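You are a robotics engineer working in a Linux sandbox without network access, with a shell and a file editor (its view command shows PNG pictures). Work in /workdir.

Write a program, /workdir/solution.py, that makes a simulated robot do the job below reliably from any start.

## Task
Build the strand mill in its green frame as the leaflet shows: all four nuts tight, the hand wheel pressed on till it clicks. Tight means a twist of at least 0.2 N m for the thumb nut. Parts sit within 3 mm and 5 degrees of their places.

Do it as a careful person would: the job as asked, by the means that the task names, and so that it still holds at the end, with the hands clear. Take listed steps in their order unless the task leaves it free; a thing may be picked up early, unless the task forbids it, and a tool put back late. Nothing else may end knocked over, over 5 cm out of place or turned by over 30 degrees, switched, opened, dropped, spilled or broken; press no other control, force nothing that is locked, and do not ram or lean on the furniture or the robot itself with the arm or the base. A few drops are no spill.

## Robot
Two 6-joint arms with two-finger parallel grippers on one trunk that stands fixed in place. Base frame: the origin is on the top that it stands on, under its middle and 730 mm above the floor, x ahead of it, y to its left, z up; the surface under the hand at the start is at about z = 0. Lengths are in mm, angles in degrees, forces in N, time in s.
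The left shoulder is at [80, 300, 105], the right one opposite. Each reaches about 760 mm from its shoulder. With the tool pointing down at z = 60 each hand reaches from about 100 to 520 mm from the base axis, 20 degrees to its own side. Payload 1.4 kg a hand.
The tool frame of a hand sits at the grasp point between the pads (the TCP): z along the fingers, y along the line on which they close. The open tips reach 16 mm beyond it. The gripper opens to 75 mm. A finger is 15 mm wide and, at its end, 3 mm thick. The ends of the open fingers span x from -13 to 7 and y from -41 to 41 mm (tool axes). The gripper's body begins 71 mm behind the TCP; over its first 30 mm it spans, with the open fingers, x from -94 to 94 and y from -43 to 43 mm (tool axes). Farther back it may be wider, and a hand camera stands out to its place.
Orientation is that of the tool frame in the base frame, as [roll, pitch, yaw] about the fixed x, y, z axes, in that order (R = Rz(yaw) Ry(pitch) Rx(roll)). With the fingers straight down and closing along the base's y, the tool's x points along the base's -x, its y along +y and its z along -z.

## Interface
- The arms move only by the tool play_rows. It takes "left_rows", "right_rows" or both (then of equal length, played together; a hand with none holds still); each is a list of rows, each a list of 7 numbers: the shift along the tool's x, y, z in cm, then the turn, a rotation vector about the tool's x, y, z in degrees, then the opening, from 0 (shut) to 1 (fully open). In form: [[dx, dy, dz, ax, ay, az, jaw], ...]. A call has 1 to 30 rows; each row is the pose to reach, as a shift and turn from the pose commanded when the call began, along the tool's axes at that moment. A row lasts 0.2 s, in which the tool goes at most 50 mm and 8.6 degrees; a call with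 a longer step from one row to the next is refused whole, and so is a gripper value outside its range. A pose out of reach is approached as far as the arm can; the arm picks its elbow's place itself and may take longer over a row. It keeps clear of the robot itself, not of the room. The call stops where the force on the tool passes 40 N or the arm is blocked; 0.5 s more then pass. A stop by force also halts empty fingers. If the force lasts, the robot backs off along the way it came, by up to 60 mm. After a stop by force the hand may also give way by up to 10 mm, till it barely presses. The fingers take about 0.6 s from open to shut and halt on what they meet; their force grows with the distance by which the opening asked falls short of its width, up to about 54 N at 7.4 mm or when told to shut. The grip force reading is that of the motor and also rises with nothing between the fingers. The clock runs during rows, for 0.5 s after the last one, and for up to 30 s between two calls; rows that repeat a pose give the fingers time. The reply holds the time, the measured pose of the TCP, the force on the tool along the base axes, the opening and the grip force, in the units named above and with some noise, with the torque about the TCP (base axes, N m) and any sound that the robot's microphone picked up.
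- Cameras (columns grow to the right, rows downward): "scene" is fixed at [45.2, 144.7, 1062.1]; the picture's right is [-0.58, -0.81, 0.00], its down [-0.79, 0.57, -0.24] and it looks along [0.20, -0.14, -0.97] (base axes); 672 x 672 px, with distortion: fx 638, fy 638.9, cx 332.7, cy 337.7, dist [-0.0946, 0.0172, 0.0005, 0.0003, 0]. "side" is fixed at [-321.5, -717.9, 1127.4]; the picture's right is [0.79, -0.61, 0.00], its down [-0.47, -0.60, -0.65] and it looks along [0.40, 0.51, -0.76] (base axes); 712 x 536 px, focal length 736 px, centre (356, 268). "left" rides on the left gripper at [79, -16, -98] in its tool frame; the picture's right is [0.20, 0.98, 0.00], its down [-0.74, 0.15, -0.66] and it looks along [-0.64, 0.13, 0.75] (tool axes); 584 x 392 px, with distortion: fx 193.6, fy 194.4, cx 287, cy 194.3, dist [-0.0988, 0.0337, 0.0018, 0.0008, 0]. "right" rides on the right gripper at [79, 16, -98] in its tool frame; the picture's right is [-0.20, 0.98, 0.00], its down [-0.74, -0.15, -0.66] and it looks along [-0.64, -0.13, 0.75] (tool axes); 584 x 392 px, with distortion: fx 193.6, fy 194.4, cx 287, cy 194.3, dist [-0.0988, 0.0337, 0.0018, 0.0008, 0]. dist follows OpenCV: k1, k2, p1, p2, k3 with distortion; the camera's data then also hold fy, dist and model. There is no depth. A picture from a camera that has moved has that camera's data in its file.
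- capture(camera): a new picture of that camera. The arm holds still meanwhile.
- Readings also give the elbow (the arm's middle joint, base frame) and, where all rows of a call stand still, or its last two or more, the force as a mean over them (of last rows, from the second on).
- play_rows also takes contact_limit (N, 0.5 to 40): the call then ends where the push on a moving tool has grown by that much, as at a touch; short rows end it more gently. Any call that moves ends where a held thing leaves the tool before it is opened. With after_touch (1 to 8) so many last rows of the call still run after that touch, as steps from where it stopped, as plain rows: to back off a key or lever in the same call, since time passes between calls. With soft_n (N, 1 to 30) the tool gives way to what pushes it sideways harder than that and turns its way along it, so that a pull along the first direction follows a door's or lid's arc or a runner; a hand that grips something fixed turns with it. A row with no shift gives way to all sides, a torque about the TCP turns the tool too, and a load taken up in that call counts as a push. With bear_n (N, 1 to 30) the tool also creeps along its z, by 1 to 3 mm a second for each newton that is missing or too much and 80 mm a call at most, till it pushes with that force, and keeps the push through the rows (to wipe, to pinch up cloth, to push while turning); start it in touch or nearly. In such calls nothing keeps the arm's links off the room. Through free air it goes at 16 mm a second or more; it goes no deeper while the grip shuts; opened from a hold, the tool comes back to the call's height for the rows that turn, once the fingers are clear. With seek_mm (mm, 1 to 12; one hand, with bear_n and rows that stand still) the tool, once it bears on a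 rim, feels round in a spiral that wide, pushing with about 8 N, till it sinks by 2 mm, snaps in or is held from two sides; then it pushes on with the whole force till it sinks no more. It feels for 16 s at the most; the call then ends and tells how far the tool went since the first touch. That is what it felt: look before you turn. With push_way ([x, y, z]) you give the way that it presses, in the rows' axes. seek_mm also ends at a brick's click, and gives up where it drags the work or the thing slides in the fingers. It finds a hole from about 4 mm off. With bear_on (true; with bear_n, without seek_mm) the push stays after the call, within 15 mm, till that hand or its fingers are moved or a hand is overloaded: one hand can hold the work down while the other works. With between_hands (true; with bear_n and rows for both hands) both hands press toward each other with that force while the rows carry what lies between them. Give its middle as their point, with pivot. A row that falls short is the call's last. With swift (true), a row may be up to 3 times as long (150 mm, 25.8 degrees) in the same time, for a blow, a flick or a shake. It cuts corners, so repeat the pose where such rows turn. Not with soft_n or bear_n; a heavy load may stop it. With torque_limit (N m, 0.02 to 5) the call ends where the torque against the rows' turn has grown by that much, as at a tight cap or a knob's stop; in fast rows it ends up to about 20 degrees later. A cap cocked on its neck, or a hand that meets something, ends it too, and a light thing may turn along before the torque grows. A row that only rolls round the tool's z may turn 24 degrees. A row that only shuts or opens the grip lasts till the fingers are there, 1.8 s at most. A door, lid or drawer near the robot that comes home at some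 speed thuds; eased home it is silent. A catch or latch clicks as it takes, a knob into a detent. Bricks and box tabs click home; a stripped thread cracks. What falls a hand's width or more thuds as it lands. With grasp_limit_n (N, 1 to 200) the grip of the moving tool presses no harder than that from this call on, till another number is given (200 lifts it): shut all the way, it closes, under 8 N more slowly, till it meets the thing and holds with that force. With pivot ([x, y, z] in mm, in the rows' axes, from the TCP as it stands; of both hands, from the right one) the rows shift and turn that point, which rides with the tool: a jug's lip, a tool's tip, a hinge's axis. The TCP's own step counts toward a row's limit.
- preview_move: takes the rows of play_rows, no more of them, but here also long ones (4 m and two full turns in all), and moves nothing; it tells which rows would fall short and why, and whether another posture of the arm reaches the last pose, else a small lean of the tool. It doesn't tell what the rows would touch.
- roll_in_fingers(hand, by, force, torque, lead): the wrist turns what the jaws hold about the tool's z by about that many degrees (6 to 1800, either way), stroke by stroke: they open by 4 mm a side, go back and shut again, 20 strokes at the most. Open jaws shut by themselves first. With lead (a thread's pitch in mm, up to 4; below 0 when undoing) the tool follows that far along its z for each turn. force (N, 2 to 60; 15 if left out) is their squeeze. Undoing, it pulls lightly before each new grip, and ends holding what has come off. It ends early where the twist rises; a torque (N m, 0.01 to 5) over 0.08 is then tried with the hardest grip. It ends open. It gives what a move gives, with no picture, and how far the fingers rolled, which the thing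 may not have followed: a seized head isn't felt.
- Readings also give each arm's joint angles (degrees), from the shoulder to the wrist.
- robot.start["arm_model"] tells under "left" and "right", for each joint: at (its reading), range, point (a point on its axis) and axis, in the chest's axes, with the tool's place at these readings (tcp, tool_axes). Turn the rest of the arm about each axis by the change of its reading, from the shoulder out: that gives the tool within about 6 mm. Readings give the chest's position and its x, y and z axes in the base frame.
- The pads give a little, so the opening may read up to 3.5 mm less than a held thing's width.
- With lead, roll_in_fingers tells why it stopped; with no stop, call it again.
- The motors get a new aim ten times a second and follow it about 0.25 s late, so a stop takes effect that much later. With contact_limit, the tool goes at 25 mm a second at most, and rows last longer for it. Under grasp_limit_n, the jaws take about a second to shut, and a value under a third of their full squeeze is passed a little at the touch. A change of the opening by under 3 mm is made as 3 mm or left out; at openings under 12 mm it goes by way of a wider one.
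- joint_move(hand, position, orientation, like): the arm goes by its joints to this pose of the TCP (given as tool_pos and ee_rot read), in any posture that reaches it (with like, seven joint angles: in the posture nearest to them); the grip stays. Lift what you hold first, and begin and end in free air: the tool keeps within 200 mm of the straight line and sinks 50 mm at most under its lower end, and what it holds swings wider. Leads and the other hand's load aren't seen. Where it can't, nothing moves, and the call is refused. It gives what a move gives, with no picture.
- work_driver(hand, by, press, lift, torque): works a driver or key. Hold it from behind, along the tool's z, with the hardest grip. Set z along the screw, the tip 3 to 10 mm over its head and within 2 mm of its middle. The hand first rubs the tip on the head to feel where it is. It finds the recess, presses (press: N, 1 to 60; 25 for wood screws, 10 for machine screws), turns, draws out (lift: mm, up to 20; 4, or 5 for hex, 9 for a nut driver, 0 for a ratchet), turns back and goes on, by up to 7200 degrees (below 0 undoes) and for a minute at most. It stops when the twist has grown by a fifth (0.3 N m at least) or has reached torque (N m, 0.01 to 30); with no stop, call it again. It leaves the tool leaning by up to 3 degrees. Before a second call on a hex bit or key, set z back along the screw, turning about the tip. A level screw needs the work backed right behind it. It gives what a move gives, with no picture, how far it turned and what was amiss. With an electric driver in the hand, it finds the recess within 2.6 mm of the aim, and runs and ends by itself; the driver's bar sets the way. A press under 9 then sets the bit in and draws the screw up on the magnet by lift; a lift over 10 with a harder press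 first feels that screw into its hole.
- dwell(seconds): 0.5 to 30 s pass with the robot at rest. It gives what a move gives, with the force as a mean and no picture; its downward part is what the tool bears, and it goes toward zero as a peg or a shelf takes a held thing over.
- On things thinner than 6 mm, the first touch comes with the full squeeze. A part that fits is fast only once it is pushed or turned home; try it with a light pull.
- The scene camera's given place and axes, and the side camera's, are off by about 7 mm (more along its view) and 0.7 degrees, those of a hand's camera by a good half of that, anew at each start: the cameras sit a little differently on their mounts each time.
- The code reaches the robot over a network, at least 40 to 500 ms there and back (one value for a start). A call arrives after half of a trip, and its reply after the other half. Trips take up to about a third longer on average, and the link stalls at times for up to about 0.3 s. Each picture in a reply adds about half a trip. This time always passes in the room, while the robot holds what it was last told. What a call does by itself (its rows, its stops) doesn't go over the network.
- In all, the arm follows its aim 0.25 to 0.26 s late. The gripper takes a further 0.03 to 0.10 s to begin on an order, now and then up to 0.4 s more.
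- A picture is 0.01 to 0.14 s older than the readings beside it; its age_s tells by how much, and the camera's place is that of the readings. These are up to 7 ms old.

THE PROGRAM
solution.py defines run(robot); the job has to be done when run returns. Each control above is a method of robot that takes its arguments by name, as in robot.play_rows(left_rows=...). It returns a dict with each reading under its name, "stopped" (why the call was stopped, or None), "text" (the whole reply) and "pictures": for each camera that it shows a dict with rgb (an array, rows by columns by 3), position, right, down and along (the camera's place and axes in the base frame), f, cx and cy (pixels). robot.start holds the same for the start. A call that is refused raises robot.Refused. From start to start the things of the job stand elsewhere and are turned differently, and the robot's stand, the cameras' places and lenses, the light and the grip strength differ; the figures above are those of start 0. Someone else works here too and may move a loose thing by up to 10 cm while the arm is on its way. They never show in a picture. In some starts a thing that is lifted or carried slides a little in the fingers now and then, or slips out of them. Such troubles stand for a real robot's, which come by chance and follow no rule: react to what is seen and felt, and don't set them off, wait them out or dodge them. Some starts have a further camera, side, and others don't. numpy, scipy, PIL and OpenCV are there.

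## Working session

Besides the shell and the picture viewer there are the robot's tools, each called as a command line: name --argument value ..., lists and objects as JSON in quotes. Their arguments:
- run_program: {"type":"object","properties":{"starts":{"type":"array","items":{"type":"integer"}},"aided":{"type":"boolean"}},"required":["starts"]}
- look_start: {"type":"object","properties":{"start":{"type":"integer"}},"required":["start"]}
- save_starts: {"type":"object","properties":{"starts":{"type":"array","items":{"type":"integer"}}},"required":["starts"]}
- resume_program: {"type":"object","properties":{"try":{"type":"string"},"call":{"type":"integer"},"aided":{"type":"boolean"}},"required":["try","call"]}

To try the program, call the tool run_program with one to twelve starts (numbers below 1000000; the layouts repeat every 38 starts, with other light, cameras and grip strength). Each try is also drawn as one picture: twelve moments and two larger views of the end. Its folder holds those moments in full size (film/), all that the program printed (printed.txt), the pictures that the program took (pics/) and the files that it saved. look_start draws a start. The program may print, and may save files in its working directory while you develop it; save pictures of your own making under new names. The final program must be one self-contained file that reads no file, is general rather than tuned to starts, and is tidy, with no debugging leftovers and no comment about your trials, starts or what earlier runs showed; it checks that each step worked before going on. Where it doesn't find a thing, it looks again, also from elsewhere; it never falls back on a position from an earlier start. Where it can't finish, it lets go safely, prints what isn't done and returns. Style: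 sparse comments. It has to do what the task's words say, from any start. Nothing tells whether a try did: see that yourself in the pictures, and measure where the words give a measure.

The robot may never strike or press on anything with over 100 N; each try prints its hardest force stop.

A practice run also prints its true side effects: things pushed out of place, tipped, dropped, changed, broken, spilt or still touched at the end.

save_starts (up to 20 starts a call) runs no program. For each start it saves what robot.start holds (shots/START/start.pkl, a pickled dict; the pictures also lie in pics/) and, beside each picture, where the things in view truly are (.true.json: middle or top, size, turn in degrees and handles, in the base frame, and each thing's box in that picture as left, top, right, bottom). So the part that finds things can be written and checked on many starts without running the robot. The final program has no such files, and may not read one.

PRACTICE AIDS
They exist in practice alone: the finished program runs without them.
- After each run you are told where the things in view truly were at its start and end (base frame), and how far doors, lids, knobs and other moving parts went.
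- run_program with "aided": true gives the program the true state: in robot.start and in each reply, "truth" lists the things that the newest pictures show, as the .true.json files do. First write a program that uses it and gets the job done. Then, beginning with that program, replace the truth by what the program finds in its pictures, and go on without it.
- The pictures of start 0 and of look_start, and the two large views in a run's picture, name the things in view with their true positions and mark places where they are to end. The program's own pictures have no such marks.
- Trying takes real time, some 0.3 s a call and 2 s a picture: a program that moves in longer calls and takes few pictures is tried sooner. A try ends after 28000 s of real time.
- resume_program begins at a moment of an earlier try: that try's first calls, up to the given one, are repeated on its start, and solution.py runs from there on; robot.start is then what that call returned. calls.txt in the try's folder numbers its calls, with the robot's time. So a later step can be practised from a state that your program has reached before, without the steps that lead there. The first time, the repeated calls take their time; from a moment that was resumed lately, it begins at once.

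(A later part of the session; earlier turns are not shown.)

```bash
cd /workdir/dev; cat job.py
```

```text
# ---------------------------------------------------------------- taking a part and setting it in

TIGHT, NUT_OPENING = 0.2, 38.0


class Handler(Planner):
    def locate(self, arm, part, shot, reach=14):
        """Fits a loose part near where it is thought to be."""
        solids, view = part.kind.solids, inv(shot.T)
        if part.holder:
            self.locate_holder(arm, part.holder, shot, reach)
        others, steel = arm.in_view() + self.around(shot, [part]), part.kind.paint == "steel"
        near, wide = (table_doubt(part.T, *size, loose=6 * part.askew) for size in ((2, 2), (12, 10)))
        tries = [(near, None)] * bool(part.holder or reach <= 5)
        if not part.holder:
            tries += [] if steel else [(wide, cover(shot, solids, view @ part.T, reach)[2])]
            tries += [(wide, None)]
        for doubt, start in tries:
            before = arm.tool  #D
            fit = arm.sight(shot, solids, part.T, others, [(start, (4, 3, 2, 2))], doubt, 0.17 if steel else 0.3)
            print('  locate %s %.2f a%.2f n%.0f s%.1f' % (part.kind.name, fit.score, fit.agree, fit.count, fit.surprise), fit.good, self.robot.n, untwist(inv(part.T) @ fit.place)[[0, 1, 5]], untwist(inv(before) @ arm.tool))  #D
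            NOTE('locate', shot, fit)  #D
            if fit.good:
                part.T = fit.place
                if part.kind is BRASS and abs(part.T[2, 2]) > 0.9:
                    part.ribs += ribs(shot, fit.T)
                    print('  ribs %.1f' % part.ribs, round(part.T[2, 2]))  #D
                    if part.ribs * part.T[2, 2] < -1:
                        say('flipped', self.robot.n)  #D
                        part.T = part.T @ pose(R=rot(OVER))
                return True
        return False

    def locate_holder(self, arm, holder, shot, reach):
        T, parts = self.holders[holder], [p for p in self.parts if p.holder is holder]
        solids = holder.solids + [s for p in parts for s in placed(p.kind.solids, inv(T) @ p.T)]
        start = cover(shot, solids, inv(shot.T) @ T, reach)[2] if reach > 14 else None
        doubt = table_doubt(T, reach / 4, 1, 0)
        fit = arm.sight(shot, solids, T, arm.in_view(), [(start, (7, 5, 3, 2, 2))], doubt, 0.25)
        print('  holder %.2f a%.2f n%.0f s%.1f' % (fit.score, fit.agree, fit.count, fit.surprise), fit.good, untwist(inv(T) @ fit.place)[[0, 1, 5]])  #D
        NOTE('holder', shot, fit)  #D
        if fit.good:
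            self.holders[holder] = fit.place
            for part in parts:
                part.T = fit.place @ inv(T) @ part.T

    def recognise(self, part, shots, fits):
        """Makes out what a loose part is and how it lies; fits are those of the earlier shots."""
        shot, point = shots[-1], part.T[:3, 3]
        new = self.make_out(shot, part.kind, point, 22, part.astray, [part])
        if not part.astray and not (new and new[0].score > (0.2 if part.kind.paint == "steel" else 0.5)):
            part.astray = True
            new = self.make_out(shot, part.kind, point, 22, True, [part])
        same = settle_on(shot, part.kind.solids, part.T, (8, 6, 4, 3, 2), self.around(shot, [part]),
                         ASKEW if part.askew else 1.0)
        for fit in new[:4] + [weigh(shot, same, part.kind, 1.1 if part.sure else 0.6)]:
            fit.tried = {shot: fit}
            fits.append(fit)
        for fit, other in itertools.product(fits, shots):
            if other not in fit.tried:
                again = settle_on(other, fit.kind.solids, fit.place, (4, 3, 2), self.around(other, [part]),
                                  ASKEW if fit.askew else 1.0)
                stayed = max(fit.kind.apart(fit.place, again.place)) < 12
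                fit.tried[other] = weigh(other, again, fit.kind, fit.odds * stayed)
        fits.sort(key=lambda fit: -sum(f.merit for f in fit.tried.values()))
        print('  recognise', self.robot.n, [(f.kind.name[:5] + '*' * f.askew, ' '.join('%.2f/%.0f' % (g.score, g.merit) for g in f.tried.values()), '%.1f' % f.place[2, 2]) for f in fits[:3]])  #D
        if not any(plausible(f, True) or f.score > 0.35 for f in fits[0].tried.values()):
            return False
        best = fits[0].tried[shot]
        part.kind, part.T, part.askew = best.kind, best.place, best.askew
        self.parts = [p for p in self.parts if p is part or p.state != "loose" or norm(p.T[:3, 3] - part.T[:3, 3]) > 15]
        return len(shots) > part.astray

    def inspect(self, arm, part):
        """Looks at a part and its neighbours from near by; a part that is not there is forgotten."""
        shots, fits = [], []
        for shot in self.views(arm, part.T[:3, 3], 190, 3):
            shots.append(shot)
            known = part.holder or self.recognise(part, shots, fits)
            if known and self.locate(arm, part, shot, 25 if part.holder else 4):
                part.seen_by, part.sure = part.seen_by | {arm}, True
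                self.lost_at = self.lost_at if self.missing() or not part.astray else None
                return self.review(shot)
        self.forget(part)
        if not part.sure:
            self.mirages.append(part.T[:3, 3])
        for shot in shots:
            self.review(shot)

    def see_grip(self, arm, shot, slid=False):
        """Fits the held part; a free fit is believed only where it is clearly the better one."""
        others, wide = arm.in_view(False) + self.around(shot), (9, 6, 4, 3, 2, 2)

        def fitted(doubt, reaches, turn=0):
            grip = pose(EZ * (TIP - PAD), rot(EY * turn)) @ pose(EZ * (PAD - TIP)) @ arm.grip
            scene = [(arm.part.kind.solids, inv(arm.lens) @ grip)] + others
            return Fit(shot, scene, 0, adjoint(inv(grip)) @ np.diag(doubt), reaches)

        fit, moved = fitted((1, 0.2, 1, 0.2, 0.3, 0.2), (3, 2, 2)), fitted((5, 0.3, 5, 0.3, 0.5, 0.3), wide)
        angles = (0,) if moved.score > 0.5 else range(-30, 31, 10)
        turned = max((fitted((5, 0.3, 5, 0.6, 6, 0.6), wide, turn) for turn in angles), key=lambda f: f.count)
        free = turned if turned.count > 1.12 * moved.count else moved
        print('  grip %.2f n%.0f s%.1f' % (fit.score, fit.count, fit.surprise), self.robot.n, untwist(arm.lens @ fit.T @ inv(arm.grip)), 'free %.2f n%.0f' % (free.score, free.count), untwist(arm.lens @ free.T @ inv(arm.grip)))  #D
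        if free.count > 1.3 * fit.count + 5 or slid and free.count > fit.count:
            fit = free
            say('slid', arm.part.kind.name, self.robot.n, untwist(arm.lens @ free.T @ inv(arm.grip)))  #D
        NOTE('grip', shot, fit)  #D
        arm.grip = arm.lens @ fit.T
        if fit.score < 0.25: say('unsure grip', arm.part.kind.name, self.robot.n)  #D

    def pick(self, move):
        arm, part = move.arm, move.part
        part.seen_by, arm.trying = set(), part.T @ move.grasp
        self.use(arm)
        self.travel(arm, shifted(part.T @ move.grasp, EZ * LIFT), move.gap)
        for height, within, reach in ((LIFT, 0, 14), (20, 1.5, 5), (0, 1.0, 3)):
            if within and norm(arm.reach(shifted(part.T @ move.grasp, EZ * height), within)[:3]) > 4:
                raise Trouble(f"the {arm.name} hand does not get to the {part.kind.name}")
            seen = self.locate(arm, part, self.hide(arm.look(), arm), reach)
            if height and not seen or (part.T @ move.grasp)[2, 2] > 0:
                raise Trouble(f"the {part.kind.name} does not lie as it did")
        part.ribs = 0.0
        arm.set_jaw(0, 3, grasp_limit_n=200)
        print('  gap', arm.gap, move.width, arm.reply[arm.name + '_finger_force'])  #D
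        if not -4.5 < arm.gap - move.width < 2:
            part.astray = not part.holder
            raise Trouble(f"the fingers did not get hold of the {part.kind.name}")
        grip = inv(arm.tool) @ part.T
        across = move.grip[1, :3]
        skew = np.degrees(np.cross(grip[:3, :3] @ across, EY))
        arm.grip = pose((grip[0, 3], move.grip[1, 3], grip[2, 3]), rot(skew) @ grip[:3, :3])
        arm.part, arm.width, arm.trying = part, move.width, None
        part.state, part.holder, part.astray, part.askew = "held", None, False, False
        arm.slide(shifted(arm.tool, EZ * LIFT))
        self.see_grip(arm, arm.look(), norm(skew) > 6)

    def push_aside(self, part, arm, start, shift, gap):
        """Slides a part along the table with the fingertips."""
        part.seen_by, arm.trying, start = set(), start, shifted(start, -part.T[:3, 3])
        self.use(arm)
        self.travel(arm, shifted(start, part.T[:3, 3] + EZ * LIFT), gap)
        for height in (12, 0):
            self.locate(arm, part, self.hide(arm.look(), arm), 5)
            if norm(arm.reach(shifted(start, part.T[:3, 3] + EZ * height), 1.5)[:3]) > 5:
                raise Trouble(f"the {arm.name} hand does not get behind the {part.kind.name}")
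        part.T, part.astray, part.ribs = shifted(part.T, shift), True, 0.0
        end = shifted(start, part.T[:3, 3] + 6 * unit(shift))
        arm.refuge = end[:3, 3] + EZ * LIFT, -EZ
        arm.slide(end, 5)
        say('pushed', part.kind.name, arm.name, shift, untwist(inv(end) @ arm.tool), arm.force, self.robot.n)  #D
        arm.slide(shifted(end, -8 * unit(shift) + EZ * 3))
        arm.slide(shifted(arm.tool, EZ * LIFT))
        arm.trying = None

    def let_go(self, arm, width, state):
        part = arm.part
        arm.set_jaw(min(75, width), 3)
        part.T, part.state, arm.part, arm.trying = arm.tool @ arm.grip, state, None, None

    def set_down(self, move):
        arm, part = move.arm, move.part
        self.travel(arm, shifted(move.T, EZ * LIFT) @ inv(arm.grip))
        self.see_grip(arm, arm.look())
        arm.reach(shifted(move.T, EZ * 8) @ inv(arm.grip), 1.5)
        for height in range(3, -14, -2):
            arm.slide(shifted(move.T, EZ * height) @ inv(arm.grip), 4)
            if (arm.tool @ arm.grip)[2, 3] - move.T[2, 3] - height > 2.5:
                break
        arm.slide(shifted(move.T, EZ * (height + 1.5)) @ inv(arm.grip), 4)
        say('set down', part.kind.name, move.T[:2, 3], height, self.robot.n)  #D
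        self.let_go(arm, arm.width + 4, "loose")
        arm.set_jaw(opening(arm.width))
        part.shifts += 1
        part.T = move.rest
        part.astray = part.kind.turnover(move.rest, part.kind.rests[0]) > 5 or not np.allclose(move.T, move.rest)
        arm.slide(shifted(arm.tool, EZ * LIFT))

    def lay_down(self, arm):
        """Opens the hand just over a free place, however the part lies in it."""
        part, spots = arm.part, self.stations(arm.part, [arm])
        if not spots:
            raise Trouble(f"there is no place to put down the {part.kind.name}")
        T = pose(spots[0], lean(arm.bearing(spots[0]), 0))
        low = min(carry(T @ arm.grip, part.kind.corners)[:, 2].min(), T[2, 3] - TIP)
        self.travel(arm, shifted(T, EZ * (LIFT - low)))
        arm.reach(shifted(T, EZ * (3 - low)), 2, pace=6)
        self.let_go(arm, opening(arm.width), "loose")
        part.astray, part.shifts = True, part.shifts + 1
        say('laid down', part.kind.name, self.robot.n)  #D
        arm.slide(shifted(arm.tool, EZ * 2 * LIFT))

    def hover(self, move, height, within):
        """Holds the part so far out from its seat, and looks at both, till they are in line."""
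        arm, goal = move.arm, move.seat.out(move.T, height)
        for _ in range(4):
            arm.reach(goal @ inv(arm.grip), within)
            shot = self.hide(arm.look(), arm)
            self.sight_frame(arm, shot)
            self.see_grip(arm, shot)
            off = untwist(inv(goal) @ arm.tool @ arm.grip)
            print('  hover', height, '->', untwist(pose(-goal[:3, 3]) @ arm.tool @ arm.grip @ inv(goal) @ pose(goal[:3, 3])))  #D
            if np.abs(off).max() < 2.5 * within:
                return
            if norm(off[3:]) > 4 and self.with_grip(move).cost == np.inf:
                raise Trouble(f"the {arm.part.kind.name} has slid too far in the fingers")

    def with_grip(self, move):
        """The rest of a move, given how the part lies in the hand."""
        arm = move.arm
        poses = [move.T] if move.seat else [move.rest, move.T]
        return Move(move.part, None, Ends(arm, self.room(arm), move.part.kind, poses, move.seat, True, price=0.25))

    def press(self, arm, seat, T, height, pace=4):
        """Asks for the held part to come so near its seat; gives how far it trails."""
        goal = seat.out(T, height)
        arm.slide(goal @ inv(arm.grip), pace)
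        lag = goal[:3, 3] - (arm.tool @ arm.grip)[:3, 3]
        print('  press %.1f' % height, 'lag', lag, 'force', arm.force, self.robot.n)  #D
        return lag

    def feel_in(self, arm, seat, T):
        """Pecks at the likeliest places of the seat's mouth till the part goes in; gives the seat as felt."""
        spots = np.mgrid[-5:5.1:0.5, -5:5.1:0.5].reshape(2, -1).T @ (EX, np.cross(seat.way, EX))
        chance, offset, lead = np.exp(-(norm(spots, axis=1) / 2.2) ** 2), np.zeros(3), np.zeros(3)
        for _ in range(18):
            path = []
            for height in seat.mouth - np.arange(-1, 12, 2.5):
                lag = self.press(arm, seat, shifted(T, offset + lead), height)
                behind = lag @ seat.way
                met = offset + lead - lag + seat.way * behind
                depth = seat.mouth - height - behind
                if depth > {NUT: 3.3, WHEEL: 7.5}.get(seat.kind, 6):
                    return shifted(T, met)
                path = [met] if behind < 1.2 else path + [met]
                if behind < 1.2 and height > seat.mouth - 2:
                    lead = np.clip(lead + 0.8 * (offset - met), -3, 3)
                if behind > (4 if depth > 1 else 2.5) and height < seat.mouth:
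                    break
            chance *= 1 - 0.9 * np.exp(-(norm(spots[:, None] - np.array(path), axis=2).min(1) / 1.2) ** 2)
            chance *= 1 - 0.3 * np.exp(-norm(spots - offset, axis=1) ** 2)
            say('peck', seat.name, offset[[0, 1 + (seat.kind is WHEEL)]], met[[0, 1 + (seat.kind is WHEEL)]], '%.1f' % (height + behind - seat.mouth), self.robot.n)  #D
            offset = spots[chance.argmax()]
            arm.slide(seat.out(shifted(T, offset + lead), seat.mouth + 5) @ inv(arm.grip), 8)
        raise Trouble(f"the {seat.name} does not go in")

    def approach(self, move):
        """Brings the part to its seat and into the mouth; gives the seat as felt."""
        arm, seat = move.arm, move.seat
        arm.trying = move.T @ inv(arm.grip)
        self.travel(arm, seat.out(move.T, seat.clear) @ inv(arm.grip), way=seat.way)
        self.hover(move, seat.clear, 1.5)
        if seat.clear > seat.mouth + 30:
            self.hover(move, seat.clear - 10, 1.0)
        self.hover(move, seat.mouth + 5, 0.7)
        arm.sounds.clear()
        felt = self.feel_in(arm, seat, move.T)
        print(seat.name, arm.name, 'felt', felt[:3, 3] - move.T[:3, 3], self.robot.n)  #D
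        return felt

    def leave_in(self, move, width, distance):
        """Lets go of a part in its seat and draws the hand back."""
        arm, seat = move.arm, move.seat
        self.let_go(arm, width, "placed")
        seat.part, move.part.T = move.part, seat.out(move.T, seat.stop)
        arm.slide(seat.out(arm.tool, distance))

    def insert(self, move):
        arm, seat = move.arm, move.seat
        felt, low = self.approach(move), move.fall or -2
        rocks = [3 * EY, -3 * EY, 3 * EX, -3 * EX]
        for height in np.linspace(seat.mouth - 10, low, max(seat.mouth - 11 - int(low), 0) // 8 + 2)[1:]:
            behind = self.press(arm, seat, felt, height, 8) @ seat.way
            while rocks and behind > 3.5 and height + behind > seat.fall + 6:
                rocked = pose(felt[:3, 3], rot(rocks.pop(0)) @ felt[:3, :3])
                behind = self.press(arm, seat, rocked, height) @ seat.way
                say('rocked', seat.name, len(rocks), '%.0f %.1f' % (height, behind), self.robot.n)  #D
                felt = rocked if behind < 3 else felt
            if behind > 4.5:
                break
        if behind > 3:
            self.press(arm, seat, felt, height + behind - 1)
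            if height + behind > seat.fall + 6:
                raise Trouble(f"the {seat.name} jams on its way in")
        self.leave_in(move, arm.width + 6, seat.clear - max(low, 0))
        self.confirm(arm, seat)
        seat.done = True

    def confirm(self, arm, seat):
        """Makes sure, from where the hand is or else from other sides, that the part is where it should be by now."""
        part = seat.part
        for shot in itertools.chain([self.hide(arm.look(), arm)], self.views(arm, part.T[:3, 3], 190, 2)):
            self.sight_frame(arm, shot)
            doubt = adjoint(pose(R=part.T[:3, :3].T)) @ np.diag([*(0.5 + 3 * np.abs(seat.way)), 0.5, 0.5, 0.5])
            scene = [(part.kind.solids, inv(shot.T) @ part.T)] + arm.in_view() + self.around(shot, [part])
            fit = Fit(shot, scene, 0, doubt, (5, 3, 2, 2))
            off = (shot.T @ fit.T)[:3, 3] - part.T[:3, 3]
            print('  check', seat.name, '%.2f a%.2f n%.0f' % (fit.score, fit.agree, fit.count), off, self.robot.n)  #D
            NOTE('check', shot, fit)  #D
            if fit.score > 0.25 and fit.count > 10 and -3 < off @ seat.way < 4 + seat.stop:
                return
            say('doubt', seat.name, '%.2f n%.0f' % (fit.score, fit.count), off, self.robot.n)  #D
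        seat.part, part.state, part.astray, part.askew = None, "loose", True, True
        raise Trouble(f"the {seat.name} is not in its place")

    # ------------------------------------------------------------ the nuts

    def stroke(self, arm, seat):
        """The longest clockwise turn of the hand round a stud, as a row of poses."""
        room, centre = self.room(arm, [seat.part]), seat.T[:3, 3] + EZ * 5
        bearing, options = arm.bearing(centre), []
        for forward in range(0, 46, 5):
            tools = np.array([pose(centre, lean(bearing + swing, forward)) @ pose(EZ * (PAD - TIP))
                              for swing in np.arange(120, -121, -7.5)])
            fine = leeway(arm.solve(tools, rough=True)) > 9
            for z in (0, 20):
                fine &= room.clearance(arm, shifted(tools, EZ * z), NUT_OPENING) > 1.5
            for good, run in itertools.groupby(range(len(tools)), fine.__getitem__):
                run = list(run)
                spare = max(0, len(run) - 19) // 2
                if good:
                    options.append((min(len(run), 19) - forward / 8, tools[run[spare:spare + 19]]))
        return max(options, key=lambda option: option[0], default=(0, []))[1]

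    def tighten(self, seat):
        """Runs a nut down its stud, stroke by stroke, till the wrist feels well over the twist asked for."""
        arm, tools = max(((arm, self.stroke(arm, seat)) for arm in self.arms),
                         key=lambda option: len(option[1]) + 6 * (not option[0].is_parked()))
        if len(tools) < 5:
            raise Trouble(f"there is no room to turn the {seat.name}")
        self.use(arm)
        print('stroke', seat.name, arm.name, len(tools), 'lean %.0f' % np.degrees(np.arccos(-tools[0][2, 2])))  #D
        above = shifted(tools[0], EZ * 20)
        self.travel(arm, above, NUT_OPENING)
        self.confirm(arm, seat)
        self.travel(arm, above, NUT_OPENING)
        arm.reach(above, 1.5)
        if norm(arm.reach(tools[0], 1.5)[:3]) > 7:
            raise Trouble(f"the fingers do not get round the {seat.name}")
        idle, twists, snug = [0.0], [0.0], False
        for count in range(9 * 48 // (len(tools) - 1)):
            arm.set_jaw(0, grasp_limit_n=32 if len(twists) < 12 else 200)
            if not 21 < arm.gap < 28:
                raise Trouble(f"the fingers missed the {seat.name}")
            qs, at = arm.solve(shifted(tools, -EZ)) + arm.trim, 0
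            if not snug:
                snug = arm.follow(qs, torque_limit=0.2) or arm.torque[2] - np.median(idle) > 0.2
                at = norm(qs - arm.q, axis=1).argmin()
                idle += [arm.torque[2]] * (not snug)
                print('  stroke', count, at, arm.gap, arm.force, arm.torque, (arm.tool @ pose(EZ * 10))[:3, 3] - seat.T[:3, 3], self.robot.n)  #D
            while snug and at + 1 < len(qs):
                at += 1
                arm.follow(qs[at:at + 1])
                twists.append(arm.torque[2] - np.median(idle))
                print('  twist', at, arm.gap, arm.force, arm.torque, (arm.tool @ pose(EZ * 10))[:3, 3] - seat.T[:3, 3], self.robot.n)  #D
                if min(twists[-2:]) > 1.8 * TIGHT or (np.array(twists) > 1.6 * TIGHT).sum() > 5:
                    print('tight after', count, 'strokes', np.array(twists[-5:]), 'idle %.2f' % np.median(idle), self.robot.n)  #D
                    arm.set_jaw(NUT_OPENING)
                    arm.slide(shifted(arm.tool, EZ * 30))
                    seat.part.T = seat.T
                    self.confirm(arm, seat)
                    seat.done = True
                    return
            snug = snug and (twists[-1] > 0.15 or len(twists) < 4)
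            if count == 0:
                self.sight_frame(arm, self.hide(arm.look(), arm))
            arm.set_jaw(NUT_OPENING)
            arm.follow(arm.solve(tools[at::-1]) + arm.trim)
        raise Trouble(f"the {seat.name} does not get tight")

    def set_nut(self, move):
        felt = self.approach(move)
        for height in (3.5, 5.5):
            self.press(move.arm, move.seat, felt, height)
        self.leave_in(move, NUT_OPENING, 20)

    # ------------------------------------------------------------ the wheel

    def press_on(self, move):
        """Slides the wheel on, then pushes along the shaft, harder and harder, till it clicks."""
        arm, seat = move.arm, move.seat

        def clicked():
            return any("snap" in sound or "click" in sound for sound in arm.sounds)

        felt = self.approach(move)
        for height in range(4, -9, -2):
            if self.press(arm, seat, felt, height) @ seat.way > 2.5 or clicked():
                break
        q = arm.solve(shifted(arm.tool, seat.way))
        for push in np.arange(3, 36, 2.5):
            if clicked() or norm(arm.force) > 35:
                break
            arm.follow([q + arm.trim + levers(q, seat.way @ arm.foot[:3, :3]) * push / STIFFNESS], 6)
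            print('  push', push, arm.force, arm.torque, (arm.tool @ arm.grip)[:3, 3] - move.T[:3, 3], arm.sounds, self.robot.n)  #D
        print('wheel', arm.sounds, arm.force, 'push', push, (arm.tool @ arm.grip)[:3, 3] - move.T[:3, 3])  #D
        arm.follow([arm.q + arm.trim], 6)
        if not clicked():
            raise Trouble("the hand wheel does not click")
        self.leave_in(move, opening(arm.width), seat.clear)
        seat.part.T, seat.done = move.T, True


# ---------------------------------------------------------------- the job

class Job(Handler):
    def __init__(self, robot):
        super().__init__(robot)
        self.steps, self.sought = seats(), None

    def loose(self):
        return [p for p in self.parts if p.state == "loose" and p.kind is self.empty[0].kind]

    def look_for_parts(self):
        kind = self.empty[0].kind
        if self.missing() and self.sought != (self.missing(), kind in self.missing()) or not self.loose():
            self.search(kind)
            self.sought = self.missing(), kind in self.missing()
        if not self.loose():
            near = [p for p in self.parts if p.state == "loose" and not p.holder and self.odds_at(p.T[:3, 3]) > 0.6]
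            for part in near:
                self.forget(part)
            self.fallen.add(kind)
            self.mirages, self.lost_at = [], None
            raise Trouble(f"no {kind.name} is to be seen")

    def adopt(self, part):
        """Counts a part that has dropped into its seat as set in."""
        for seat in self.empty:
            T = seat.out(seat.T, seat.stop)
            distance, angle = part.kind.apart(part.T, T)
            if seat.kind is part.kind is not WHEEL and distance < 4.5 and angle < 12:
                part.T, part.state, seat.part = T, "placed", part
                say('adopted', seat.name, distance, angle)  #D

    def fetch(self):
        """Takes one step toward holding a part for an empty seat; gives the move once it is held."""
        self.look_for_parts()
        for part in self.parts:
            if part.state == "loose" and part.astray and not part.seen_by:
                self.inspect(self.nearest_arm(part.T[:3, 3]), part)
                return self.adopt(part) if part.seen_by else None
        move = self.plan(self.loose(), self.empty)
        if move.cost > 80 and not all(arm.is_parked() for arm in self.arms):
            self.use(None)
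            move = self.plan(self.loose(), self.empty)
        seen = [p for p in self.loose() if p.seen_by]
        if seen and move.part not in seen:
            other = self.plan(seen, self.empty)
            move = other if other.cost < move.cost + 6 else move
        for part in self.loose():
            if move.cost > 80 and self.squeeze == 6 and part.seen_by and not part.holder and not part.askew:
                cost, *push = self.nudge(part)
                print('nudge', cost, move.cost)  #D
                if cost + 20 < move.cost:
                    return self.push_aside(part, *push)
        if move.cost == np.inf:
            self.squeeze = min(self.squeeze + 3, 6)
            for part in self.loose():
                part.seen_by, part.astray = set(), not part.holder
            raise Trouble(f"there is no way to take a {self.empty[0].kind.name}")
        print('plan', move.part.kind.name, move.part.T[:3, 3], move.arm.name, move.seat and move.seat.name, '%.0f' % move.cost, move.fall)  #D
        if move.arm not in move.part.seen_by:
            return self.inspect(move.arm, move.part)
        self.pick(move)
        self.squeeze = 0.0
        return self.with_grip(move)

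    def advance(self, step):
        """Does the next thing that a step of the leaflet needs."""
        self.empty = [seat for seat in step if not seat.part]
        for seat in step:
            if seat.part and not seat.done:
                if seat.kind is NUT:
                    return self.tighten(seat)
                self.confirm(self.nearest_arm(seat.T[:3, 3]), seat)
                seat.done = True
                return
        move = None if self.held() else self.fetch()
        if not self.held():
            return
        if move is None:
            move = self.relay(self.held(), self.empty)
        if move.cost == np.inf:
            move = self.plan([self.held()], self.empty)
        if move.cost == np.inf:
            self.lay_down(self.busy_arm())
        elif move.seat:
            {NUT: self.set_nut, WHEEL: self.press_on}.get(move.part.kind, self.insert)(move)
        else:
            self.set_down(move)

    def busy_arm(self):
        return next((arm for arm in self.arms if arm.part), None)

    def held(self):
        return self.busy_arm() and self.busy_arm().part

    def recover(self):
        """Frees the hands after a trouble, and notes what was lost or did not work."""
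        for arm in self.arms:
            if arm.part and not arm.holds():
                arm.part.T = arm.tool @ arm.grip
                self.forget(arm.part)
                arm.part = self.sought = None
            elif arm.trying is not None:
                arm.snags.append(arm.trying)
            arm.trying = None
            if not arm.part and arm.jaw == 0 and arm.gap > 2:
                arm.set_jaw(min(75, arm.gap + 12))
            arm.back_out()

    def fill(self, step, count):
        """Works on a step till so many of its seats are done."""
        troubles, shaken = 0, False
        for _ in range(50):
            if sum(seat.done for seat in step) >= count:
                return
            try:
                if shaken:
                    self.recover()
                shaken = False
                self.advance(step)
            except (Trouble, ValueError, cv2.error) as trouble:
                say('TROUBLE', self.robot.n, str(trouble)[:90])  #D
                if not isinstance(trouble, Trouble): say(traceback.format_exc()[-400:])  #D
                troubles, shaken = troubles + 1, True
                if troubles > 12:
                    raise
            if not shaken and not self.held():  #D
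                mark(self, 'done')  #D
        raise Trouble(f"the {step[0].kind.name} takes too many tries")

    def build(self):
        for step in self.steps:
            for count in range(1, len(step) + 1):
                self.fill(step, count)

    def stand_down(self):
        """Puts down what a hand holds and folds the arms away."""
        for _ in range(3):
            with contextlib.suppress(Trouble):
                self.recover()
                if self.held():
                    move = self.relay(self.held(), [], onward=False)
                    if move.cost < np.inf:
                        self.set_down(move)
                    else:
                        self.lay_down(self.busy_arm())
                return self.use(None)


def run(robot):
    job = Job(robot)
    try:
        job.survey()
        job.build()
    except Exception as trouble:
        print("Gave up:", trouble)
    job.stand_down()
    undone = [seat.name for step in job.steps for seat in step if not seat.done]
    print("Not done: " + ", ".join(undone) if undone else "The strand mill is built.")
```

```bash
cd /workdir/dev; cat parts.py; cat u6.py; cat u4.py; cat harness.py; cat x1.py
```

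```text
# ---------------------------------------------------------------- the kit, in the mill's axes:
# x from the guide's pocket toward the towers, y along the rollers (the wheel is at -y), z up

TOWER_Y, STUD_X, SLOT_Z, POST_Z, STUD_Z, POCKET_X = 45.0, 26.0, 45.3, 128.3, 147.2, -58.0
SHAFT_END = -78.5
TIP, PAD = 16.0, 6.0


def frame_shape():
    solids = [box((-74.8, 49.8), pm(79.8), (0.6, 11.2), "green", bevel=1.5),
              box((-68, -48), pm(27), (11.2, 31.9), "green", bevel=1.5,
                  cuts=[box((-61.6, -54.4), pm(20.6), (16, 31.9))])]
    for s in (-1, 1):
        ys = s * 39, s * 51
        solids.append(box(pm(37), ys, (11.2, SLOT_Z), "green", bevel=1.5))
        for t in (-1, 1):
            solids += [box((t * 10.3, t * 37), ys, (SLOT_Z, POST_Z), "green", bevel=1.5),
                       prism(ring(t * STUD_X, s * TOWER_Y, 2.9, 16), POST_Z, STUD_Z, "steel"),
                       prism(ring(t * 50.5 - 12.5, s * 68, 6.7, 6), 11.2, 15.9, "steel")]
    return solids


def block_shape(height, paint, grooves):
    cuts = [box((s * 9.9, s * 14.4), pm(6.42), pm(height / 2)) for s in (-1, 1)]
    cuts += [prism([(x, s * (height / 2 + z)) for x, z in ring(0, 0, 5.5, 20) if z < 1e-6], *pm(9.35), axis=1)
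             for s in grooves]
    return [box(pm(14.4), pm(9.35), pm(height / 2), paint, bevel=0.4, cuts=cuts)]


def roller_shape(paint, end):
    return [prism(ring(0, 0, 15, 32), -34, 34, paint, axis=1, bevel=0.5),
            prism(ring(0, 0, 5), end, 56.5, "steel", axis=1, bevel=0.8)]


def bore(x, y, r, lo, hi, axis=2):
    return prism(ring(x, y, r, 16), lo, hi, axis=axis)


FRAME = frame_shape()
CRADLE = [box(pm(55), pm(60), (0, 6), "wood")] + [
    box(pm(52), (s * 42, s * 50), (6, 26), "wood",
        cuts=[box((x - 6, x + 6), (s * 42, s * 50), (20, 26)) for x in pm(32)])
    for s in (-1, 1)]
RACK = [box(pm(29), pm(52), (0, 4.6), "wood")] + [box((s * 12, s * 18), pm(50), (4.6, 14), "wood") for s in (-1, 1)]
STAND = [box(pm(16), pm(36), (0, 19.8), "wood", bevel=1)]


def turns(axis, count):
    return np.array([pose(R=rot(axis * 360 * k / count)) for k in range(count)])


def product(a, b):
    return (a[:, None] @ b).reshape(-1, 4, 4)


class Kind:
    """A sort of part: its shape, the turns that leave it the same, how it can lie and how it can be pinched."""

    def __init__(self, name, solids, same, rests, pinches, mass=0.0):
        self.name, self.solids, self.same, self.mass = name, solids, same, mass
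        self.paint = solids[0].paint
        self.corners = np.vstack([s.points for s in solids])
        self.size = norm(self.corners, axis=1).max()
        self.rests = [pose(EZ * -(self.corners @ rot(v).T)[:, 2].min(), rot(v)) for v in rests]
        grasps, widths, costs = [], [], []
        for axis, width, spot, cost in pinches:
            along = EY if axis[2] else EZ
            start = np.column_stack([np.cross(axis, along), axis, along])
            for angle in np.arange(0, 360, 7.5):
                R = rot(axis * angle) @ start
                grasps.append(pose(np.array(spot) - (TIP - PAD) * R[:, 2], R))
                widths.append(width)
                costs.append(cost)
        self.grasps, self.widths, self.costs = np.array(grasps), np.array(widths), np.array(costs)

    def yaws(self, rest, step):
        """The headings that make a difference to a part that lies so."""
        up = rest[2, :3]
        return range(0, 360 // (self.same[:, :3, :3] @ up @ up > 0.999).sum(), step)

    def turnover(self, A, B):
        """The angle between the ways up of two poses of the part."""
        return np.degrees(np.arccos(np.clip(((A @ self.same)[:, 2, :3] @ B[2, :3]).max(), -1, 1)))

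    def apart(self, A, B):
        """Distance and angle between two poses of the part."""
        return norm(A[:3, 3] - B[:3, 3]), norm(rotvec(inv(A) @ B @ self.same), axis=1).min()


def block_pinches(height, ends):
    return [(EY, 18.8, (0, 0, s * (height / 2 - depth)), 0.0) for s in ends for depth in (4, 7)] + [
        (EY, 18.8, (0, 0, 0), 0.5), (EX, 29, (0, 0, 0), 6.0), (EZ, height, (0, 0, 0), 6.0)]


HALF_Y, HALF_Z = turns(EY, 2), turns(EZ, 2)
UPRIGHT, OVER, ON_X, ON_Y = (0, 0, 0), (0, 180, 0), (0, 90, 0), (90, 0, 0)
BRASS = Kind("brass block", block_shape(26, "brass", (1,)), HALF_Z, (UPRIGHT, OVER, ON_X, ON_Y),
             block_pinches(26, (1, -1)), 0.09)
SPACER = Kind("spacer block", block_shape(31, "black", (1, -1)), product(HALF_Z, HALF_Y), (UPRIGHT, ON_X, ON_Y),
              block_pinches(31, (1,)))
STEEL = Kind("steel roller", roller_shape("steel", SHAFT_END), turns(EY, 36), (UPRIGHT,),
             [(s * EX, 30, (0, y, 0), abs(y) / 10) for s in (1, -1) for y in (0, -10, 10)], 0.4)
RED = Kind("red roller", roller_shape("red", -56.5), product(turns(EY, 36), HALF_Z), (UPRIGHT,),
           [(EX, 30, (0, y, 0), abs(y) / 10) for y in (0, -10, 10)], 0.12)
BAR = Kind("clamp bar", [box(pm(38), pm(9), pm(4), "steel", bevel=0.5,
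                             cuts=[bore(x, 0, 3.9, -4, 4) for x in pm(STUD_X)])],
           product(HALF_Z, HALF_Y), (UPRIGHT, ON_Y),
           [(EY, 18, (0, 0, 3), 0.0), (EY, 18, (7, 0, 3), 4.0), (EY, 18, (0, 0, 5.5), 4.0), (EZ, 8, (0, 4, 0), 6.0)],
           0.08)
NUT = Kind("thumb nut", [prism(ring(0, 0, 13, 12, 15), -3, 8, "black", cuts=[bore(0, 0, 3.3, -3, 8)]),
                         prism(ring(0, 0, 7, 16), -8, -3, "black", cuts=[bore(0, 0, 3.3, -8, -3)])],
           turns(EZ, 24), (UPRIGHT, (42, 0, 0), ON_Y, OVER),
           [(EY, 25.1, (0, 0, 2), 0.0), (EY, 25.1, (0, 0, -1.5), 5.0)])
WHEEL = Kind("hand wheel", [prism(ring(0, 0, 27, 40), -7.5, 7.5, "brown", bevel=1.7),
                            prism(ring(0, 0, 11), -24.5, -7.5, "brown", bevel=1.9, cuts=[bore(0, 0, 5, -24.5, -7.5)])],
             turns(EZ, 36), (UPRIGHT, (46, 0, 0), ON_Y, OVER), [(EY, 54, (0, 0, 0), 0.0), (EY, 22, (0, 0, -18), 12.0)])
GUIDE = Kind("strand guide", [box(pm(3), pm(20), pm(41), "blue", bevel=0.5,
                                  cuts=[bore(y, 30, 2.25, -3, 3, axis=0) for y in (-12, 0, 12)])],
             HALF_Z, (ON_X, ON_Y), [(EY, 40, (x, 0, z), x) for x in (0, 4.5, 6.5) for z in (32, 20)]
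             + [(EX, 6, (0, 0, 30), 1.0), (EX, 6, (0, 10, 20), 6.0)])
exec(open('/workdir/dev/lib.py').read())
Arm.allows=lambda *a:True
def NOTE(*a):pass
R=Run(51,304)
def load(n,cam):
    f=f'/workdir/runs/050_start304/pics/{n}_{cam}'
    return Shot(dict(json.load(open(f+'.json')),rgb=cv2.imread(f+'.png')[...,::-1]))
for n,cam in ((1081,'scene'),(1083,'right'),(1085,'right'),(1088,'scene'),(1094,'right'),(1096,'right'),(1098,'right')):
    job=R.job(1084);job.robot=type('X',(),{'n':0});job.empty=job.steps[7]
    w=job.loose()[0];w.T=pose((0,-130,80));job.forget(w)
    for a in job.arms: a.moved_to(a.base@chain(a.parked)[6])
    shot=load(n,cam)
    if cam=='scene':
        shot.T=job.overhead.T;job.hide(shot);job.still=unchanged(shot,job.overhead)
    else:
        arm=job.arms[1];arm.gap=75;arm.moved_to(shot.T@inv(arm.listed_lens));shot.T=arm.tool@arm.lens;job.hide(shot,arm)
    print(n,cam);t=time.time();job.spot_things(shot)
    for p in job.loose(): print(p.T[:3,2:].T,p.askew,'%.1fs'%(time.time()-t))
exec(open('/workdir/dev/lib.py').read())
Arm.allows=lambda *a:True
def tilt(T): return np.degrees(np.arccos(np.clip(T[2,2],-1,1)))
def chainplan(job,part):
    out=[];t=time.time()
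    for n in range(6):
        m=job.plan([part],job.empty)
        if m.cost==np.inf: out.append('INF');break
        arm=m.arm;grip=inv(m.grasp);across=m.grip[1,:3]
        skew=np.degrees(np.cross(grip[:3,:3]@across,EY))
        arm.grip=pose((grip[0,3],m.grip[1,3],grip[2,3]),rot(skew)@grip[:3,:3]);arm.part=part;arm.width=m.width;part.state='held'
        w=job.with_grip(m);bad=w.cost==np.inf
        if bad: w=job.plan([part],job.empty)
        arm.part=None;part.state='loose'
        out.append('%s%.0f%s%s'%(arm.name[0],m.cost,'!' if bad else '','' if w.cost==np.inf else '>seat' if w.seat else '>%d~%.0f'%(np.argmin([part.kind.turnover(w.rest,r) for r in part.kind.rests]),part.kind.turnover(w.T,w.rest))))
        if w.cost==np.inf or w.seat: break
        part.T=w.rest;part.shifts+=1
    return ' '.join(out)+' (%.0fs)'%(time.time()-t)
run,st=sys.argv[1:3];R=Run(run,st)
states={}
for n in sorted(R.check):
    job=R.job(n)
    k=next((k for k,step in enumerate(job.steps) if not all(s.done for s in step)),None)
    if k is not None and any(not s.part for s in job.steps[k]) and not job.held(): states[k]=n
for k,n in states.items():
    if len(sys.argv)>3 and str(k) not in sys.argv[3]: continue
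    kind=R.job(n).steps[k][0].kind
    for i,rest in enumerate(kind.rests):
        job=R.job(n);job.empty=[s for s in job.steps[k] if not s.part]
        for a in job.arms: a.q=a.parked.copy()
        part=job.loose()[0];part.holder=None
        job.parts=[p for p in job.parts if p is part or p not in job.loose()]
        part.T=flat(*job.stations(part,job.arms)[1][:2],0,40)@rest;part.shifts=0
        print(k,kind.name,i,round(tilt(rest)),chainplan(job,part),flush=True)

# ================================================================ DEV HARNESS
import pickle, io, time, traceback, base64, zlib
np.set_printoptions(precision=2, suppress=True, linewidth=200)
LOG, NOTES = [], []
INJECT = []


def _named():
    out = {}
    for n, v in globals().items():
        if isinstance(v, (Kind, type)) and getattr(v, '__module__', None) == Kind.__module__ or n in ('FRAME', 'CRADLE', 'RACK', 'STAND', 'LEAFLET'):
            out[n] = v
        if isinstance(v, Kind):
            out[n + '.solids'] = v.solids
    for k, h in enumerate(HOLDERS):
        out['H%d' % k] = h
    return out


def freeze(obj):
    names = {id(v): n for n, v in _named().items()}
    class P(pickle.Pickler):
        def persistent_id(s, o):
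            if isinstance(o, Logged): return 'robot'
            if isinstance(o, Shot) and o is not getattr(obj, 'overhead', None): return 'none'
            if isinstance(o, Shot): return ('shot', cv2.imencode('.jpg', np.uint8(np.clip(o.rgb * 128, 0, 255)), [cv2.IMWRITE_JPEG_QUALITY, 93])[1], np.packbits(o.hidden), {k: v for k, v in o.__dict__.items() if k in ('T', 'focal', 'centre', 'dist', 'size')})
            return names.get(id(o))
    f = io.BytesIO(); P(f).dump(obj); return zlib.compress(f.getvalue(), 1)


def thaw(data, robot=None):
    names = _named(); names['robot'] = robot; names['none'] = None
    class U(pickle.Unpickler):
        def persistent_load(s, n):
            if isinstance(n, str): return names[n]
            o = Shot.__new__(Shot); o.__dict__.update(n[3]); o.rgb = np.float32(cv2.imdecode(n[1], -1)) / 128
            o.hidden = np.unpackbits(n[2])[:o.rgb[..., 0].size].reshape(o.rgb.shape[:2]) > 0
            return o
    return U(io.BytesIO(zlib.decompress(data) if data[:1] == b'x' else data)).load()


class Logged:
    def __init__(s, robot, first=0):
        s.r, s.start, s.Refused, s.n = robot, robot.start, robot.Refused, first
        LOG.append((first, 'start', {}, s.slim(robot.start)))

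    def slim(s, r):
        r = dict(r)
        r['pictures'] = {c: dict(p, rgb=cv2.imencode('.png', np.asarray(p['rgb']))[1]) for c, p in r['pictures'].items()}
        return r

    def inject(s, k):
        key = [a for a in k if a.endswith('_rows')][0]
        rows = np.array(k[key])
        if rows[-1, 6] > 0 or 'torque_limit' in k or np.abs(rows[:, :6]).max() < 0.8: return
        if INJECT[0] >= len(rows):
            INJECT[0] -= len(rows); return
        at = INJECT.pop(0); keep = INJECT[:]; INJECT.clear()
        gap = [l[3] for l in LOG if key[:-5] + '_finger_gap' in l[3]][-1][key[:-5] + '_finger_gap']
        rows = np.vstack([rows, [rows[-1]] * 3])[:min(at + 3, 27)]; at = len(rows) - 3
        rows[at:, 6] = min(1, (gap + 9) / 75)
        rows = np.vstack([rows, [rows[-1]] * 3])
        s.play_rows(**{key: rows.tolist()})
        r = s.play_rows(**{key: [[0] * 7] * 3})
        say('injected slip', s.n, 'gap', r[key[:-5] + '_finger_gap'], r[key[:-5] + '_tool_pos'])
        INJECT[:] = keep
        return dict(r, stopped='injected: the held thing left the tool')

    def __getattr__(s, name):
        def call(**k):
            if name == 'play_rows' and INJECT:
                r = s.inject(k)
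                if r: return r
            s.n += 1
            r = getattr(s.r, name)(**k)
            LOG.append((s.n, name, k, s.slim(r)))
            if r.get('stopped'): (print if 'torque_limit' in k else say)('!stopped', s.n, r['stopped'][:100])
            if r.get('heard'): say('!sound', s.n, r['heard'])
            return r
        return call


CHECK = {}


def mark(job, tag):
    CHECK[job.robot.n] = tag, freeze(job)
    print('#', job.robot.n, tag, 't=%.0f' % max(a.reply['time_s'] for a in job.arms))


def NOTE(tag, shot, fit):
    o = fit.outline
    if len(o.points) and hasattr(o, 'trust'):
        NOTES.append((getattr(shot, 'n', LOG[-1][0]), tag, shot.pixels(carry(fit.T, o.points)).astype(np.float32), o.trust.astype(np.float16), o.miss(shot, fit.T).astype(np.float16), fit.T))


def TRUE(job, arm, name, near, shoot=True):
    """true pose of the named thing nearest to a mill point, in mill axes"""
    if shoot: arm.look()
    ts = LOG[-1][3].get('truth') or []
    for r in [LOG[-1][3]] + [l[3] for l in LOG]:
        for t in r.get('truth') or []:
            if 'frame' in t['name']: job.__dict__.setdefault('_frame', t)
    best = None
    F = job.__dict__.get('_F')
    if F is None: return None
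    for t in ts:
        if name in t['name']:
            p = carry(inv(F), t['centre'])
            if best is None or norm(p - near) < norm(best[0] - near): best = p, t['yaw'], t['tilt'], {k: v for k, v in t.items() if k not in ('name', 'centre', 'size', 'yaw', 'tilt', 'foot_top_z', 'box')}
    return best


_run = globals().get('run')


_print = print
OUT = io.StringIO()


def print(*a, **k):
    _print(*a, **k, file=OUT if QUIET else None)


QUIET = False


def say(*a):
    print('>>', *a)
    if QUIET: _print(*a)


def run(robot):
    global QUIET
    QUIET = True
    t0 = time.process_time()
    robot = Logged(robot, RESUME[0] if RESUME else 0)
    try:
        if RESUME:
            job = thaw(zlib.decompress(base64.b64decode(RESUME[1])), robot)
            experiment(job)
        elif 'experiment' in globals():
            experiment(Job(robot))
        else:
            _run(robot)
    except Exception:
        print(traceback.format_exc()); say(robot.n, traceback.format_exc()[-260:])
    say('calls', robot.n, 'cpu %.0f' % (time.process_time() - t0))
    open('out.txt', 'w').write(OUT.getvalue())
    pickle.dump((LOG, NOTES, CHECK), open('log.pkl', 'wb'))
def experiment(job):
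    try:
        if not RESUME:
            job.survey()
            mark(job,'surveyed')
        job.build()
    except Trouble as t:
        say('GAVE UP',t)
    finally:
        say('done',sum(s.done for st in job.steps for s in st),'of 16')
    job.stand_down()
```

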